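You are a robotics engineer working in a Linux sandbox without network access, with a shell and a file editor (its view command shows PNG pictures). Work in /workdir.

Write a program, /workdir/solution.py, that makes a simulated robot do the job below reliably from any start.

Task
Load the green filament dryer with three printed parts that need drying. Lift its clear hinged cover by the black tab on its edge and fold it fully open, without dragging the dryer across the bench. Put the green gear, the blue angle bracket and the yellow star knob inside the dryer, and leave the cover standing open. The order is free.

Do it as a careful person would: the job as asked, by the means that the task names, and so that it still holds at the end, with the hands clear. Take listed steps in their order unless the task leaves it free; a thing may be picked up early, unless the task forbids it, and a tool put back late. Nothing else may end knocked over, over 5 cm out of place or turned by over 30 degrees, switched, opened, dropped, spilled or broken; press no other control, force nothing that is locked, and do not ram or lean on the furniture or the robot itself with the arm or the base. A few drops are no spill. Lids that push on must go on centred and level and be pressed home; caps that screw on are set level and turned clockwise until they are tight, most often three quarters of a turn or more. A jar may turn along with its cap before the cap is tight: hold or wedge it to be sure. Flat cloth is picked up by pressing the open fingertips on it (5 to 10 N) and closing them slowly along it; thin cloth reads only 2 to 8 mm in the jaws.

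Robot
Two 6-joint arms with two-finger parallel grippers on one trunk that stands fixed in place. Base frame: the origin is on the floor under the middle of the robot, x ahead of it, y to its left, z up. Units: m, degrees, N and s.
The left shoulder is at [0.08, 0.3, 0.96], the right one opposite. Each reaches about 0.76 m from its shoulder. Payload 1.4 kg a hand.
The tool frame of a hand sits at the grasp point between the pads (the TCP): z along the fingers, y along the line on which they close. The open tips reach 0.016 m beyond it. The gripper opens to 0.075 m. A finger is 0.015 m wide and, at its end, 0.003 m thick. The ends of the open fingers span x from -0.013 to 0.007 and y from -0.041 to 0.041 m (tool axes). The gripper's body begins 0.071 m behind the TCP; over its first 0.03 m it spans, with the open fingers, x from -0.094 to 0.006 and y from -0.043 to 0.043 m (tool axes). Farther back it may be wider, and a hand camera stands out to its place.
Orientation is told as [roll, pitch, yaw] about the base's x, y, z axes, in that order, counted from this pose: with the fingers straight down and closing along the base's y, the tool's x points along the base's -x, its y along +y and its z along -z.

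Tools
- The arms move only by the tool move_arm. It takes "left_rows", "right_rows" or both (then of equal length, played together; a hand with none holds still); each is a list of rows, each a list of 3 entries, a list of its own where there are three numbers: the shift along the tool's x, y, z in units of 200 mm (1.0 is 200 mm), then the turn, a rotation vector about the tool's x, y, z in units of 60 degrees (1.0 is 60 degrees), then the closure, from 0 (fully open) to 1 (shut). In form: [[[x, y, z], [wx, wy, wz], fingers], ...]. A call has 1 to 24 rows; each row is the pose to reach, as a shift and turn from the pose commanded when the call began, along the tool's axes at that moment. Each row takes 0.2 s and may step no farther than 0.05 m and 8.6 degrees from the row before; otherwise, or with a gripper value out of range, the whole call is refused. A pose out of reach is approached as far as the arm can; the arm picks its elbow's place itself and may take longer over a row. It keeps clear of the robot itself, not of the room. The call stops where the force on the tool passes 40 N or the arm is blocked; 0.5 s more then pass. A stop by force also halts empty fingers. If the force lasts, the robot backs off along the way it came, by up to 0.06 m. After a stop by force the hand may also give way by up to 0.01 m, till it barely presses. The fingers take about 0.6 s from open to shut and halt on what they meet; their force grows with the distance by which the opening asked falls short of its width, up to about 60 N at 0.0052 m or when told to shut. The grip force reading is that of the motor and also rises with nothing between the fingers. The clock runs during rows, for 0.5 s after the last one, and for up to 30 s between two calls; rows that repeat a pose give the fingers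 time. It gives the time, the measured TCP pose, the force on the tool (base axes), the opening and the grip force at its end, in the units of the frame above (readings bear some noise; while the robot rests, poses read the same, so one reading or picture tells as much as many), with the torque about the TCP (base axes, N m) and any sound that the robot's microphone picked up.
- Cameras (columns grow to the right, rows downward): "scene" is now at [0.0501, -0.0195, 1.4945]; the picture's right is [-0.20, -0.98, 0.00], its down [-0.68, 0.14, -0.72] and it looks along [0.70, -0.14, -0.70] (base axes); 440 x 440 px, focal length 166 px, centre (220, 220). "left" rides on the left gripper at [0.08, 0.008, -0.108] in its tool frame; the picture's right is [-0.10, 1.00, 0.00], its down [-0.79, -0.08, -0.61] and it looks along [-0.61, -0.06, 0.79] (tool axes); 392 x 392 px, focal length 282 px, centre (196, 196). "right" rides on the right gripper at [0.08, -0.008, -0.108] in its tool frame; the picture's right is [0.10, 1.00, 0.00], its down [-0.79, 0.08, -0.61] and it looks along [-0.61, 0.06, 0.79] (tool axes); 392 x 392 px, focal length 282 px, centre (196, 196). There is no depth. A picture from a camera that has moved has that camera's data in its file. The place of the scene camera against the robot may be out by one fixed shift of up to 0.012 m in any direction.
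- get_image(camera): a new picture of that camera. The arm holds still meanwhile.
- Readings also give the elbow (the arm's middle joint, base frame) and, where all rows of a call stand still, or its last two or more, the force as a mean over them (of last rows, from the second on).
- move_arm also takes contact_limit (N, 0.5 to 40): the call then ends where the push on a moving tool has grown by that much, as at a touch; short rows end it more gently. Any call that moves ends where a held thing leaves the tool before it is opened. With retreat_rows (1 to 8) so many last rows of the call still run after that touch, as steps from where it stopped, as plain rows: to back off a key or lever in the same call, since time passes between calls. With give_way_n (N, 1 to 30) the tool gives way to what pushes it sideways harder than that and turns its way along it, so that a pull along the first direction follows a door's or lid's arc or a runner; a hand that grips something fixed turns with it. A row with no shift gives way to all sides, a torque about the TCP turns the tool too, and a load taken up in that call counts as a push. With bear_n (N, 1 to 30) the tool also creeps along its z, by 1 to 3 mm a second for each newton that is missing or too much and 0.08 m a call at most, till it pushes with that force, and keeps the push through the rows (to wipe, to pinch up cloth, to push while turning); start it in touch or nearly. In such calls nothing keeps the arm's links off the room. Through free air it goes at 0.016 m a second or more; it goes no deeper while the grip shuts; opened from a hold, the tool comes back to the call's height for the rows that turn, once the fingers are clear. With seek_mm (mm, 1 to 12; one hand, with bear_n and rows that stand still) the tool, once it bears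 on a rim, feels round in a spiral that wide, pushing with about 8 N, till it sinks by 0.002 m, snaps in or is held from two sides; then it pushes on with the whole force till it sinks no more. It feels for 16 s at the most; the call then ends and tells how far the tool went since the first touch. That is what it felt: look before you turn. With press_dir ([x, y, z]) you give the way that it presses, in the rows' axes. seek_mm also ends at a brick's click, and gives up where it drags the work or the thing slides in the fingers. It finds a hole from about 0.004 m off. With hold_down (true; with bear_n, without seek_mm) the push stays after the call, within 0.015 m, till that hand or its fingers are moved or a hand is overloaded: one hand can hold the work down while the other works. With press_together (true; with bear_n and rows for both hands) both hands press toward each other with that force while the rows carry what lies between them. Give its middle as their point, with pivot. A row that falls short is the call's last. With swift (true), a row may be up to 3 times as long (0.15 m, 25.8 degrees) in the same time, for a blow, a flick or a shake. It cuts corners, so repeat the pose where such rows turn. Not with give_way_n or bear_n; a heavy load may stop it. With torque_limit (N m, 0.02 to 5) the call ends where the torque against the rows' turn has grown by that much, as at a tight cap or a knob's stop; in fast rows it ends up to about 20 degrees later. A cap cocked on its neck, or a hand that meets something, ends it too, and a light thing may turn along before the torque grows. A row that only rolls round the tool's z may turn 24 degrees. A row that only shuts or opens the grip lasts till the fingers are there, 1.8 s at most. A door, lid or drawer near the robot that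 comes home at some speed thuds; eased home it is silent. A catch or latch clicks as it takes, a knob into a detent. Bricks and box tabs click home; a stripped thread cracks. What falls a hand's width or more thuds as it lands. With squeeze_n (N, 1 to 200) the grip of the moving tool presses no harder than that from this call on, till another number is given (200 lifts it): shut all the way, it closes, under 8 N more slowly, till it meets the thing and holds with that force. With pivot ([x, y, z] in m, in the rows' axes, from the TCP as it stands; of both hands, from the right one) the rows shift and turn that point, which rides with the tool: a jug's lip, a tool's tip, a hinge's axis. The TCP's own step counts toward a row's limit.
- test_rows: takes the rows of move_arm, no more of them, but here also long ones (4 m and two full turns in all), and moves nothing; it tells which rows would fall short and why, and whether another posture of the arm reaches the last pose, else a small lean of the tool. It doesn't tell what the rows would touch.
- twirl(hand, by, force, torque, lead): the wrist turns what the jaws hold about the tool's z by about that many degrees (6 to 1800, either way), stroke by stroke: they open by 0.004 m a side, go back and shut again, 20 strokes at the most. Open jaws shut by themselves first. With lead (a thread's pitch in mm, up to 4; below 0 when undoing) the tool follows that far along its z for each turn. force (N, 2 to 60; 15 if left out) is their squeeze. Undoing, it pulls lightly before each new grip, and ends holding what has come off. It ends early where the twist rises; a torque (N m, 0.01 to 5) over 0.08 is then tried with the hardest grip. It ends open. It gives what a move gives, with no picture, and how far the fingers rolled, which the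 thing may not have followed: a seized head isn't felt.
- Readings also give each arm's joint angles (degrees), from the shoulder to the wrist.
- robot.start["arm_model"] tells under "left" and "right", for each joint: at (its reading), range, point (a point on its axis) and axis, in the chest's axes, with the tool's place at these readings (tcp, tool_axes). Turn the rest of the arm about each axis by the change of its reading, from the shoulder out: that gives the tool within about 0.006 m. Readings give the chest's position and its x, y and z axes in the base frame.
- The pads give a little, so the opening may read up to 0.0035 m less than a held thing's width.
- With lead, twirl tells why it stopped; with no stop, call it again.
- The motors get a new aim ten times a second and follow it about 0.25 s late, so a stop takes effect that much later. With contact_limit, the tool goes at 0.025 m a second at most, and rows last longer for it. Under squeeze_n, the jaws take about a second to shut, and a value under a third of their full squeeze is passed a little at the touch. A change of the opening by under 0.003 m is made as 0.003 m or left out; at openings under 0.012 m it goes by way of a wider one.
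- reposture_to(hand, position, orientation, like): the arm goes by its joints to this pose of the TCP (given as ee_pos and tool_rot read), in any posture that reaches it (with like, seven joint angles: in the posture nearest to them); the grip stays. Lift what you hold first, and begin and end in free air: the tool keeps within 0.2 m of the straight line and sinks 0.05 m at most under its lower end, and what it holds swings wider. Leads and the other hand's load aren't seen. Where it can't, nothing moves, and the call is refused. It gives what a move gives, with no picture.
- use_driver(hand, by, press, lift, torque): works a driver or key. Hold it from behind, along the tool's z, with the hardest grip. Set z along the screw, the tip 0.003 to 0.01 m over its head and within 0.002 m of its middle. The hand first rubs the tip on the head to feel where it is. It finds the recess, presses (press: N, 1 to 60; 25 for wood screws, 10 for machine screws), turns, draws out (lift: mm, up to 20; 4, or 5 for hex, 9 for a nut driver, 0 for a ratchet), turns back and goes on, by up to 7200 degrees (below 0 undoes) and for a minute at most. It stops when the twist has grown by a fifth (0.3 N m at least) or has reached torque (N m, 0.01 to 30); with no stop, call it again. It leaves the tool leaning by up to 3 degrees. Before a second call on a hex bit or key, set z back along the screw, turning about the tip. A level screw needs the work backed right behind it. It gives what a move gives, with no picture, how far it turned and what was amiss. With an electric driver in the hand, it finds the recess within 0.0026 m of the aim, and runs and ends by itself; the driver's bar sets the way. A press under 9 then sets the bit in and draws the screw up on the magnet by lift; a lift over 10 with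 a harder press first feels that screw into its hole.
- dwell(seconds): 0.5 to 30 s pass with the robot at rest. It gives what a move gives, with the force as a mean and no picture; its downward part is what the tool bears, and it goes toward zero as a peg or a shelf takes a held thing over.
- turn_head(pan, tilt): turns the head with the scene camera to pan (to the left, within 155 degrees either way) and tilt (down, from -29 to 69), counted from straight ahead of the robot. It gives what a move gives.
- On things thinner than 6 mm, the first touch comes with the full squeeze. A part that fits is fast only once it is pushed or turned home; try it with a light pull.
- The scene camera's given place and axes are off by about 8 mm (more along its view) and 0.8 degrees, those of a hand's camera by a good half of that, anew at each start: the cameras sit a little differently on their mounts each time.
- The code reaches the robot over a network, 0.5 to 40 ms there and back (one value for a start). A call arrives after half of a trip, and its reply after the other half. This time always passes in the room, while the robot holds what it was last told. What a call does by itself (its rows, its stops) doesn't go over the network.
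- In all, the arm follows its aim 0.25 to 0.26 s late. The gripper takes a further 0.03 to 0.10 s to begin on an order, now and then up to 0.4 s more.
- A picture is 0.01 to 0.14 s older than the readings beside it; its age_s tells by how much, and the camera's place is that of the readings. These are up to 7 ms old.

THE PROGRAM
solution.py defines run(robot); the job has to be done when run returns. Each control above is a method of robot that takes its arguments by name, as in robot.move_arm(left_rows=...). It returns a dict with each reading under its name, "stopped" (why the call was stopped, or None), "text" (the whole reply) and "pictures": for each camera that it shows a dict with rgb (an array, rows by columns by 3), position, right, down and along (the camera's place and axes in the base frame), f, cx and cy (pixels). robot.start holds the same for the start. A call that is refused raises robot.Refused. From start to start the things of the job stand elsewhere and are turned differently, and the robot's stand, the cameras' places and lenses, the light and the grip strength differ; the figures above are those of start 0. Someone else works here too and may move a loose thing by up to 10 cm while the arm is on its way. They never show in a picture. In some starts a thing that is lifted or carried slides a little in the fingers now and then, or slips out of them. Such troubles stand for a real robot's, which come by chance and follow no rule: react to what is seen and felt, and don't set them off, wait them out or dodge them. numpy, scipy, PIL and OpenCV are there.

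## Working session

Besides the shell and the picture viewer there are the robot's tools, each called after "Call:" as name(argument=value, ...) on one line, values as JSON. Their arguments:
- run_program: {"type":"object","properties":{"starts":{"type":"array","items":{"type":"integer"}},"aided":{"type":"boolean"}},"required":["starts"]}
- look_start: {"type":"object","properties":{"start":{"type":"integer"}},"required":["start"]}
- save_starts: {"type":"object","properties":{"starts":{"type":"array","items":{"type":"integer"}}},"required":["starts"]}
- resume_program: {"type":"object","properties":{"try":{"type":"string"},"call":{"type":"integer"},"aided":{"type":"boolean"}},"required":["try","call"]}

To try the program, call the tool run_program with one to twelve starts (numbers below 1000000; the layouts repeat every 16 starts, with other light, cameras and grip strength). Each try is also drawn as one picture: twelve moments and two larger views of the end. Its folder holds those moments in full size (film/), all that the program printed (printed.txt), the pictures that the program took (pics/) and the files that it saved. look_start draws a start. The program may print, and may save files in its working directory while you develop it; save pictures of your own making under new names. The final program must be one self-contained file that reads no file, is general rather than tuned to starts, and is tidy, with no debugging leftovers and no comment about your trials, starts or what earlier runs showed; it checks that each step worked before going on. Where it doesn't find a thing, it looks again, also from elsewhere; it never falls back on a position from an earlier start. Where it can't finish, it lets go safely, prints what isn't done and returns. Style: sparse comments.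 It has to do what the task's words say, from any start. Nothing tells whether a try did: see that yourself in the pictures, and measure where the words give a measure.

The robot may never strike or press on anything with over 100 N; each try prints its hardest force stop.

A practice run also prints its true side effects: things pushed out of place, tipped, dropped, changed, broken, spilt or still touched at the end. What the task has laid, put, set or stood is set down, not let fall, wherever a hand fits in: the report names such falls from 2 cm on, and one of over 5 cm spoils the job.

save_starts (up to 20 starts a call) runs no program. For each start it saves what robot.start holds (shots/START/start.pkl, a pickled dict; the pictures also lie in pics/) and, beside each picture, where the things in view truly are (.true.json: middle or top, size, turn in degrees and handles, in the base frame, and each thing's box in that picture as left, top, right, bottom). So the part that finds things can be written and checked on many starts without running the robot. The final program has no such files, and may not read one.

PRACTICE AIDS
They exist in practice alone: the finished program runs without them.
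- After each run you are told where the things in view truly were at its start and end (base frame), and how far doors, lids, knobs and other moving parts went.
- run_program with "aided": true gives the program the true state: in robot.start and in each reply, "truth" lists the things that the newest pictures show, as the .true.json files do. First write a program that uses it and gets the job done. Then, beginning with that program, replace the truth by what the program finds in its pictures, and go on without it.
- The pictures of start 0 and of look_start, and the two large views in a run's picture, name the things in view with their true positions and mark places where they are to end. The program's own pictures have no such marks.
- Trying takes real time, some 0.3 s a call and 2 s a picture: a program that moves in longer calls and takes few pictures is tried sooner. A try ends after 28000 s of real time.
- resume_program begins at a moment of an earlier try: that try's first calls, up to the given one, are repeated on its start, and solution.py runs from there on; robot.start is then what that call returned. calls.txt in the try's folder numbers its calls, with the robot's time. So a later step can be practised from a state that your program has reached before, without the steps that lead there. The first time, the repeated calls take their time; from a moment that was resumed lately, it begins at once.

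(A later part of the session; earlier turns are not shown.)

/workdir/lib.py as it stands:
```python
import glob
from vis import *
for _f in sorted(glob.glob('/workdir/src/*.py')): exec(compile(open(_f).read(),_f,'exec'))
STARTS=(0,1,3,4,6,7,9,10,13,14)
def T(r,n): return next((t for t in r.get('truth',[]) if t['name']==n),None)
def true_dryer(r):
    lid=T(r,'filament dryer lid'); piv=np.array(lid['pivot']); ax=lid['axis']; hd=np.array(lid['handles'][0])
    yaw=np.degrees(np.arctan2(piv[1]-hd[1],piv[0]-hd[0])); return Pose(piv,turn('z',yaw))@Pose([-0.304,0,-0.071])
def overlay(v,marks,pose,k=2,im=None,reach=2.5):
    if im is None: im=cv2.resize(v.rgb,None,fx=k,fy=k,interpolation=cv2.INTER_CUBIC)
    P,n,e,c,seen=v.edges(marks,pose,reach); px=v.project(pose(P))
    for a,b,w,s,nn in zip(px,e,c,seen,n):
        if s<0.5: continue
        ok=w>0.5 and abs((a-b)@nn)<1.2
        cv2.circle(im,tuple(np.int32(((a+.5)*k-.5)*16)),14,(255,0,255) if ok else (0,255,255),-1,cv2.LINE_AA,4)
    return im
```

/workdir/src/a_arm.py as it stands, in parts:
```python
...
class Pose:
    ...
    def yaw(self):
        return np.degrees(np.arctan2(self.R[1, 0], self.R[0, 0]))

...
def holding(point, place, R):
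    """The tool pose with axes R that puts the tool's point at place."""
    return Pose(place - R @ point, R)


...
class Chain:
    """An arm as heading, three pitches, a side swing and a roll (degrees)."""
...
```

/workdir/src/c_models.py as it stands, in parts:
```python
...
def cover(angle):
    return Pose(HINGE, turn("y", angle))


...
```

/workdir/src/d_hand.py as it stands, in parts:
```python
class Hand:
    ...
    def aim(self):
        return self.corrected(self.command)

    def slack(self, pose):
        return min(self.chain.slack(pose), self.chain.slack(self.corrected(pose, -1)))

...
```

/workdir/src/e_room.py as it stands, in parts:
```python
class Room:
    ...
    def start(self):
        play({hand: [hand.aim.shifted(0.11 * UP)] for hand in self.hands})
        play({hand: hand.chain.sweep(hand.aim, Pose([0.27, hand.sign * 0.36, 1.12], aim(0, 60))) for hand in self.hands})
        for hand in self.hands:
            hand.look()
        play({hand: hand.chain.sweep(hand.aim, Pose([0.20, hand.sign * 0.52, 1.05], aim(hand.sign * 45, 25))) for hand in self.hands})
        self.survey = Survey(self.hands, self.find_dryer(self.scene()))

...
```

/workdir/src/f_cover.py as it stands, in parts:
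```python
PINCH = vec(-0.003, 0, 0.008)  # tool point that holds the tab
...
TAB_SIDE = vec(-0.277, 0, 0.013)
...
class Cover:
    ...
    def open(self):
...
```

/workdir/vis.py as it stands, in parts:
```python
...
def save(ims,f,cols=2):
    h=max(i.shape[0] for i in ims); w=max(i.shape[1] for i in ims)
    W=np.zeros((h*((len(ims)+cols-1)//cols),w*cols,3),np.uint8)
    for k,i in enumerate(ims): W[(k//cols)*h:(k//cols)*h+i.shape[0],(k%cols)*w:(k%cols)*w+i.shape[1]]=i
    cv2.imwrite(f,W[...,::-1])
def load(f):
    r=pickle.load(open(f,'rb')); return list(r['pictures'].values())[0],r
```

View /workdir/pics/m.png

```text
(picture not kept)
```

```bash
cd /workdir
ls runs/013_start0/film runs/013_start3/film | tr '\n' ' '; python3 - <<'E'
from PIL import Image
import glob
W=Image.new('RGB',(1400,700))
for k,s in enumerate((0,3)):
    f=sorted(glob.glob(f'/workdir/runs/013_start{s}/film/*'))
    f=[x for x in f if x.endswith(('png','jpg'))]
    im=Image.open(f[11]).convert('RGB'); print(f[11],im.size); w=im.size[0]
    W.paste(im.crop((int(w*.25),int(w*.25),int(w*.7),int(w*.7))).resize((700,700),Image.BICUBIC),(700*k,0))
W.save('/workdir/pics/m.png')
E
cat > m1.py <<'E'
from lib import *
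st=pickle.load(open('shots/0/start.pkl','rb')); ch=Chain(st['arm_model']['left'],st['chest position'])
for z in(1.15,1.2,1.25,1.3):
    print(z,[[round(ch.slack(Pose([x,0.1,z],aim(-15,l)))) for l in(45,55,65,75)] for x in(0.4,0.5,0.6)])
for s in range(16):
    st=pickle.load(open(f'shots/{s}/start.pkl','rb')); t=json.load(open(glob.glob(f'shots/{s}/pics/*scene*.true.json')[0])); D=true_dryer({'truth':t if isinstance(t,list) else t['things']})
    out=[]
    for side in('left','right'):
        ch=Chain(st['arm_model'][side],st['chest position'])
        out.append(max([a for a in range(60,99) if max(ch.slack(holding(PINCH,D(cover(a)(TAB_SIDE)),D.R@aim(0,l))) for l in range(90,125,4))>2] or [0]))
    print(s,D.p[:2].round(2),round(D.yaw()),out,end=' | ')
E
python3 m1.py
```

```text
runs/013_start0/film: 00_0s.png 01_7s.png 02_14s.png 03_20s.png 04_25s.png 05_36s.png 06_42s.png 07_56s.png 08_65s.png 09_71s.png 10_84s.png 11_86s.png  runs/013_start3/film: 00_0s.png 01_7s.png 02_14s.png 03_19s.png 04_25s.png 05_31s.png 06_42s.png 07_51s.png 08_61s.png 09_67s.png 10_79s.png 11_81s.png /workdir/runs/013_start0/film/11_86s.png (640, 400)
/workdir/runs/013_start3/film/11_81s.png (640, 400)
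1.15 [[24, 41, 57, 61], [6, 38, 57, 72], [-90, -90, 26, 48]]
1.2 [[6, 28, 46, 61], [-90, 8, 39, 58], [-90, -90, -90, 30]]
1.25 [[-90, 4, 33, 52], [-90, -90, 8, 39], [-90, -90, -90, -90]]
1.3 [[-90, -90, -90, 34], [-90, -90, -90, 8], [-90, -90, -90, -90]]
0 [0.4 0. ] 0 [90, 90] | 1 [0.4  0.05] 0 [96, 82] | 2 [ 0.4  -0.03] 2 [87, 93] | 3 [ 0.4  -0.05] 0 [82, 96] | 4 [ 0.35 -0.05] 0 [93, 98] | 5 [ 0.39 -0.01] -3 [91, 95] | 6 [ 0.39 -0.  ] 2 [93, 93] | 7 [0.41 0.02] -7 [87, 87] | 8 [0.4 0. ] 0 [90, 90] | 9 [0.4  0.05] 0 [96, 82] | 10 [0.4 0. ] 0 [90, 90] | 11 [ 0.4  -0.05] 0 [82, 96] | 12 [ 0.37 -0.  ] 4 [97, 95] | 13 [0.37 0.03] 11 [98, 89] | 14 [0.45 0.15] 0 [93, 0] | 15 [0.4 0. ] 0 [90, 90] | 
```

View /workdir/pics/m.png

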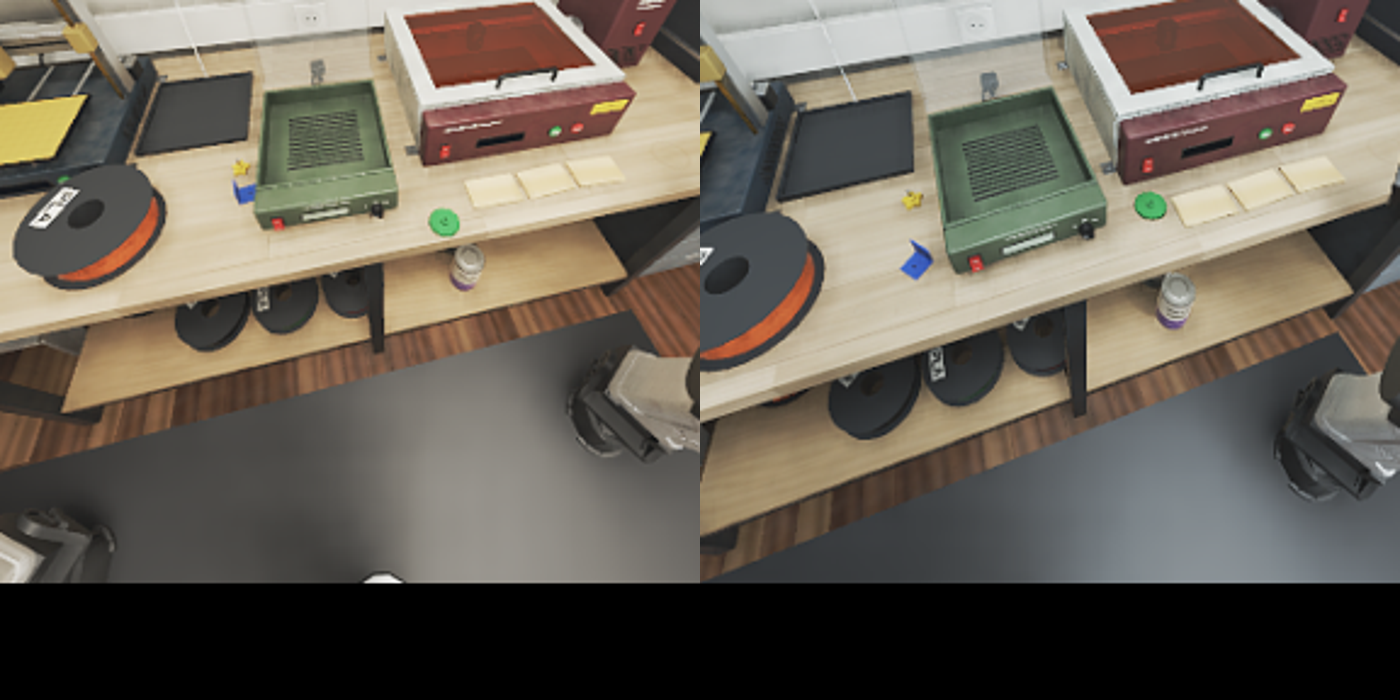

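```bash
cd /workdir && ls && cat src/a_arm.py src/b_sight.py
```

```text
cal_d.py
cal_f.py
cal_k.py
cal_k2.py
dev.py
dev.txt
e1.py
e2.py
e3.py
e4.py
e5.py
e6.py
e7.py
ex.py
kin.py
kin_data.pkl
lib.py
lib0.py
m1.py
mont.py
pics
reach.py
runs
sh.sh
shape.py
shots
solution.py
src
start0
stiff.py
tab.py
vis.py
"""Open the filament dryer by its tab and put the gear, the bracket and the knob in."""
import cv2
import numpy as np
from scipy.spatial.transform import Rotation

UP = np.array([0.0, 0.0, 1.0])
TOOL_DOWN = np.diag([-1.0, 1.0, -1.0])
JOINT_SPRING = np.array([80.0, 80.0, 80.0, 10.0, 10.0, 10.0])  # N m per radian
BENCH = 0.85


class Failed(Exception):
    pass


def vec(*values):
    return np.array(values, float)


def turn(axes, *degrees):
    angles = degrees if len(axes) > 1 else degrees[0]
    return Rotation.from_euler(axes, angles, degrees=True).as_matrix()


def rotvec(R):
    return Rotation.from_matrix(R).as_rotvec()


def spin(w):
    return Rotation.from_rotvec(w).as_matrix()


def wrap(degrees, period=360.0):
    return (degrees + period / 2) % period - period / 2


def aim(yaw, lean, side=0.0):
    """Tool axes: fingers down, tipped away from the camera by lean, heading yaw."""
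    return turn("xyz", side, -lean, yaw) @ TOOL_DOWN


class Pose:
    def __init__(self, p, R=None):
        self.p = np.array(p, float)
        self.R = np.eye(3) if R is None else R

    def __matmul__(self, other):
        return Pose(self.p + self.R @ other.p, self.R @ other.R)

    def __call__(self, points):
        return np.asarray(points, float) @ self.R.T + self.p

    def inv(self):
        return Pose(-self.R.T @ self.p, self.R.T)

    def shifted(self, d):
        return Pose(self.p + d, self.R)

    def yaw(self):
        return np.degrees(np.arctan2(self.R[1, 0], self.R[0, 0]))

    def gap_to(self, other):
        return np.linalg.norm(other.p - self.p), np.degrees(np.linalg.norm(rotvec(self.R.T @ other.R)))


def holding(point, place, R):
    """The tool pose with axes R that puts the tool's point at place."""
    return Pose(place - R @ point, R)


def line(a, b, step=0.03, angle=7.0):
    d, w = a.gap_to(b)
    n = int(max(1, np.ceil(d / step), np.ceil(w / angle)))
    axis = rotvec(a.R.T @ b.R)
    return [Pose(a.p + (b.p - a.p) * k / n, a.R @ spin(axis * k / n)) for k in range(1, n + 1)]


class Chain:
    """An arm as heading, three pitches, a side swing and a roll (degrees)."""

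    def __init__(self, model, chest):
        at, limit = np.array(model["at"]), np.array(model["range"])
        point, axis = np.array(model["point"]), np.array(model["axis"])
        self.base = np.array(chest) + vec(point[0, 0], point[0, 1], point[1, 2])
        self.out = np.linalg.norm((point[1] - point[0])[:2])
        wrist = point[5] + axis[5] * ((point[6] - point[5]) @ axis[5])
        links = np.diff([point[1], point[3], point[4], wrist], axis=0)
        self.length = np.linalg.norm(links, axis=1)
        self.tcp = np.array(model["tool_axes"]) @ (model["tcp"] - wrist) * vec(1, 0, 1)
        bend = np.degrees(np.arccos(links[0] @ links[1] / self.length[0] / self.length[1]))
        self.low = vec(-140, limit[1, 0], 0, limit[4, 0] + at[3] - bend, -85, -108)
        self.high = vec(140, limit[1, 1], limit[3, 1] - at[3] + bend, limit[4, 1] + at[3] - bend, 85, 108)

    def joints(self, pose):
        w = pose.p - pose.R @ self.tcp - self.base
        heading = np.degrees(np.arctan2(w[1], w[0]))
        M = turn("z", -heading) @ pose.R @ TOOL_DOWN
        pitch = np.pi + np.arctan2(M[0, 2], M[2, 2])
        swing, roll = np.arcsin(np.clip(-M[1, 2], -1, 1)), np.arctan2(M[1, 0], M[1, 1])
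        a, b, c = self.length
        r, z = np.hypot(w[0], w[1]) - self.out - c * np.sin(pitch), w[2] - c * np.cos(pitch)
        cos = (r * r + z * z - a * a - b * b) / (2 * a * b)
        if abs(cos) > 1:
            return None
        elbow = np.arccos(cos)
        shoulder = np.arctan2(r, z) - np.arctan2(b * np.sin(elbow), a + b * np.cos(elbow))
        return vec(heading, *np.degrees([shoulder, elbow, pitch - shoulder - elbow, swing, roll]))

    def slack(self, pose):
        """Degrees left to the nearest joint limit; a nearly straight elbow counts as one."""
        q = self.joints(pose)
        return -90.0 if q is None else min((q - self.low - vec(0, 0, 12, 0, 0, 0)).min(), (self.high - q).min())

    def frames(self, q):
        Z = turn("z", q[0])
        pitch = np.radians(np.cumsum(q[1:4]))
        links = self.length[:, None] * np.c_[np.sin(pitch), 0 * pitch, np.cos(pitch)]
        points = self.base + np.cumsum(np.r_[[[0, 0, 0], [self.out, 0, 0]], links], axis=0) @ Z.T
        link = Z @ turn("y", q[1:4].sum() - 180)
        R = link @ turn("x", q[4]) @ turn("z", q[5]) @ TOOL_DOWN
        axes = np.array([UP, Z[:, 1], Z[:, 1], Z[:, 1], link[:, 0], -R[:, 2]])
        return Pose(points[4] + R @ self.tcp, R), points[[0, 1, 2, 3, 4, 4]], axes

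    def pose(self, q):
        return self.frames(q)[0]

    def jacobian(self, q, point):
        pose, points, axes = self.frames(q)
        return np.cross(axes, pose(point) - points).T

    def loaded(self, pose, point, force):
        """The aim at which the springy joints exert force at the tool's point, held at pose."""
        q = self.joints(pose)
        return self.pose(q + np.degrees(self.jacobian(q, point).T @ force / JOINT_SPRING))

    def sweep(self, a, b, step=0.035, angle=7.5):
        """Poses from a to b with all joints turning evenly."""
        qa, qb = self.joints(a), self.joints(b)
        if qa is None or qb is None:
            return line(a, b, step, angle)
        fine = [self.pose(q) for q in np.linspace(qa, qb, 7)]
        d, w = np.max([u.gap_to(v) for u, v in zip(fine, fine[1:])], axis=0) * 6
        n = int(max(1, np.ceil(d / step), np.ceil(w / angle)))
        return [self.pose(q) for q in np.linspace(qa, qb, n + 1)[1:]]


def block(low, high, bevel=0.0):
    """Corners of a box given in mm, with rounded edges."""
    corners = np.array(np.meshgrid(*zip(low, high))).reshape(3, -1).T
    out = np.sign(corners - corners.mean(0))
    bulges = [vec(*d) / np.linalg.norm(d) for d in np.ndindex(2, 2, 2) if any(d)]
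    return np.unique(np.concatenate([corners + bevel * out * (d - 1) for d in bulges]), axis=0) / 1000


def drum(radius, low, high, x=0.0, y=0.0):
    """Rims of an upright cylinder given in mm."""
    a = np.radians(np.arange(0, 360, 15))
    return np.concatenate([np.c_[x + radius * np.cos(a), y + radius * np.sin(a), z + 0 * a] for z in (low, high)]) / 1000


def sample(image, pixels):
    u, v = pixels.reshape(-1, pixels.shape[-2], 2).astype(np.float32).transpose(2, 0, 1)
    return cv2.remap(image, u, v, cv2.INTER_LINEAR, borderMode=cv2.BORDER_REPLICATE).reshape(pixels.shape[:-1])


class View:
    """A picture with its camera, and layers in which a thing stands out by about 1."""

    def __init__(self, picture):
        axes = np.array([picture["right"], picture["down"], picture["along"]]).T
        self.pose = Pose(picture["position"], spin(rotvec(axes)))
        self.f, self.centre = picture["f"], vec(picture["cx"], picture["cy"]) - 0.5
        self.rgb = picture["rgb"]
        r, g, b = cv2.GaussianBlur(self.rgb.astype(np.float32), (0, 0), 0.7).transpose(2, 0, 1)
        level = np.maximum(np.maximum(r, g), b) + 20
        self.layers = {
            "light": 2 * np.log(r + g + b + 45),
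            "dark": -2 * np.log(r + g + b + 45),
            "olive": np.clip((g - r) / level, -0.1, 0.25) * 6,
            "red": np.clip((r - g) / level, 0, 1) * 2,
            "green": (g - np.maximum(r, b)) / level * 2.5,
            "blue": (b - np.maximum(r, g)) / level * 2,
            "yellow": (np.minimum(r, g) - b - np.abs(r - g) / 2) / level * 2.5,
        }
        self.free = np.pad(np.ones(np.array(r.shape) - 4, np.float32), 2)

    def project(self, points):
        local = (points - self.pose.p) @ self.pose.R
        return self.centre + self.f * local[..., :2] / np.maximum(local[..., 2:], 0.01)

    def at_height(self, pixel, z):
        ray = self.pose.R @ np.append((pixel - self.centre) / self.f, 1)
        return self.pose.p + ray * (z - self.pose.p[2]) / min(ray[2], -1e-3)

    def spots(self, layer, level, z, smallest, largest):
        """Places at height z of the patches that stand out in a layer and are that wide, the clearest first."""
        image = self.layers[layer]
        count, labels, stats, middles = cv2.connectedComponentsWithStats(np.uint8(image * self.free > level))
        found = []
        for k in range(1, count):
            place = self.at_height(middles[k], z)
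            depth = (place - self.pose.p) @ self.pose.R[:, 2]
            width = np.sqrt(stats[k, cv2.CC_STAT_AREA]) * depth / self.f
            if smallest < width < largest and 0.2 < place[0] < 0.9 and abs(place[1]) < 0.8:
                found.append((image[labels == k].mean() * np.sqrt(width), place))
        return [place for _, place in sorted(found, key=lambda item: -item[0])[:6]]

    def mask(self, pieces, grow=0):
        mask = np.zeros(self.free.shape, np.uint8)
        for piece in pieces:
            hull = cv2.convexHull(np.round(self.project(piece) * 8).astype(np.int32))
            cv2.fillConvexPoly(mask, hull, 1, shift=3)
        return cv2.dilate(mask, np.ones((2 * grow + 1,) * 2, np.uint8)) > 0

    def outline(self, pieces, pose, count):
        """Points on the outline of a set of convex pieces, with the outward directions in the picture."""
        hulls = []
        for piece in pieces:
            pixels = self.project(pose(piece))
            order = cv2.convexHull(pixels.astype(np.float32), returnPoints=False)[:, 0]
            side = np.roll(pixels[order], -1, 0) - pixels[order]
            length = np.linalg.norm(side, axis=1) + 1e-9
            hulls.append((piece[order], pixels[order], length, side[:, ::-1] * (1, -1) / length[:, None]))
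        step = sum(hull[2].sum() for hull in hulls) / count
        points, normals = [], []
        for hull in hulls:
            corners, _, length, normal = hull
            along = np.interp(np.arange(step / 2, length.sum(), step), np.r_[0, length.cumsum()], range(len(length) + 1))
            k, share = along.astype(int), along[:, None] % 1
            point = corners[k] * (1 - share) + np.roll(corners, -1, 0)[k] * share
            beyond = self.project(pose(point)) + normal[k]
            keep = np.ones(len(k), bool)
            for other in hulls:
                if other is not hull:
                    keep &= ((beyond[:, None] - other[1]) * other[3]).sum(2).max(1) > 0
            points.append(point[keep])
            normals.append(normal[k][keep])
        return np.concatenate(points), np.concatenate(normals)

    def contrast(self, layer, pixels, normals, width):
        """How much the layer drops outward across each outline point."""
        inner, outer = pixels - width * normals, pixels + width * normals
        drop = sample(self.layers[layer], inner) - sample(self.layers[layer], outer)
        return drop * sample(self.free, inner) * sample(self.free, outer)

    def search(self, marks, pose, spread):
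        """The pose within the spread (m and radians) whose outlines fit best, by narrowing random draws."""
        draw = np.random.default_rng(0)
        mean, root = np.zeros(6), np.eye(6)
        for share in (1.0, 1.0, 0.7, 0.7, 0.5, 0.35, 0.25, 0.2):
            x = mean + draw.standard_normal((1500, 6)) @ root.T
            turns, score = spin(x[:, 3:] * spread[3:]) @ pose.R, -0.002 * (x * x).sum(1)
            for layer, pieces, count in marks:
                points, normals = self.outline(pieces, nudged(pose, mean * spread), count / 2)
                pixels = self.project(points @ turns.transpose(0, 2, 1) + (pose.p + x[:, :3] * spread[:3])[:, None])
                width = max(1.2, share * np.clip(pixels[0].std(0).max() / 2, 2, 8))
                drops = np.clip(self.contrast(layer, pixels, normals, width), -0.3, 1)
                score += 2 * drops.sum(1) / sum(mark[2] for mark in marks)
            best = x[np.argsort(-score)[:30]]
            mean = np.average(best, 0, 1 / np.arange(2, 32))
            root = np.linalg.cholesky(1.5 * (best - mean).T @ (best - mean) / 30 + 0.05 * root @ root.T)
        return nudged(pose, mean * spread)

    def edges(self, marks, pose, reach):
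        """Outline points with their outward directions, the edge found near each, and its clearness."""
        found = []
        offsets = np.arange(-reach, reach + 0.1, 0.25)[:, None]
        for layer, pieces, count in marks:
            points, normals = self.outline(pieces, pose, count)
            pixels = self.project(pose(points))
            drop = self.contrast(layer, pixels + offsets[..., None] * normals, normals, 1.2)
            peak = (drop * (1 - 0.5 * (offsets / reach) ** 2)).argmax(0)
            top = np.maximum(drop[peak, range(len(peak))], 1e-6)
            near = np.maximum(drop - 0.7 * top, 0) * (np.abs(offsets - offsets[peak, 0]) < 2) + 1e-9
            edge = pixels + normals * np.average(offsets + 0 * near, 0, near)[:, None]
            found.append((points, normals, edge, np.clip(top * 4 - 0.3, 0, 1), sample(self.free, pixels)))
        return [np.concatenate(column) for column in zip(*found)]

    def refine(self, marks, pose, guess, spread):
        for reach in (6, 4, 3, 2.5, 2.5, 2.5):
            points, normals, edge, clear, seen = self.edges(marks, pose, reach)
            for _ in range(2):
                trials = [nudged(pose, d) for d in np.r_[[np.zeros(6)], 1e-5 * np.eye(6)]]
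                miss = np.array([((self.project(t(points)) - edge) * normals).sum(1) for t in trials])
                slope = (miss[1:] - miss[0]) * 1e5 * spread[:, None]
                weight = 0.3 * clear / (1 + (3 * miss[0] / reach) ** 2) ** 2
                off = np.r_[pose.p - guess.p, rotvec(pose.R @ guess.R.T)] / spread
                step = np.linalg.solve(slope * weight @ slope.T + np.eye(6), slope * weight @ miss[0] + off)
                pose = nudged(pose, -step * spread)
        return pose, (clear * (np.abs(miss[0]) < 1.2)).sum() / max(seen.sum(), 0.45 * len(seen))

    def fit(self, marks, guess, shift, tilt=0.0, heading=0.0, searches=(1.0, 0.4)):
        """The pose near the guess that lays the marks' outlines on the picture, and the share that fits."""
        spread = np.r_[np.ones(3) * shift, np.radians([tilt, tilt, heading])] + 1e-7
        starts = [guess] + [self.search(marks, guess, spread * scale) for scale in searches]
        return max((self.refine(marks, start, guess, spread) for start in starts), key=lambda found: found[1])


def nudged(pose, x):
    return Pose(pose.p + x[:3], spin(x[3:]) @ pose.R)
```

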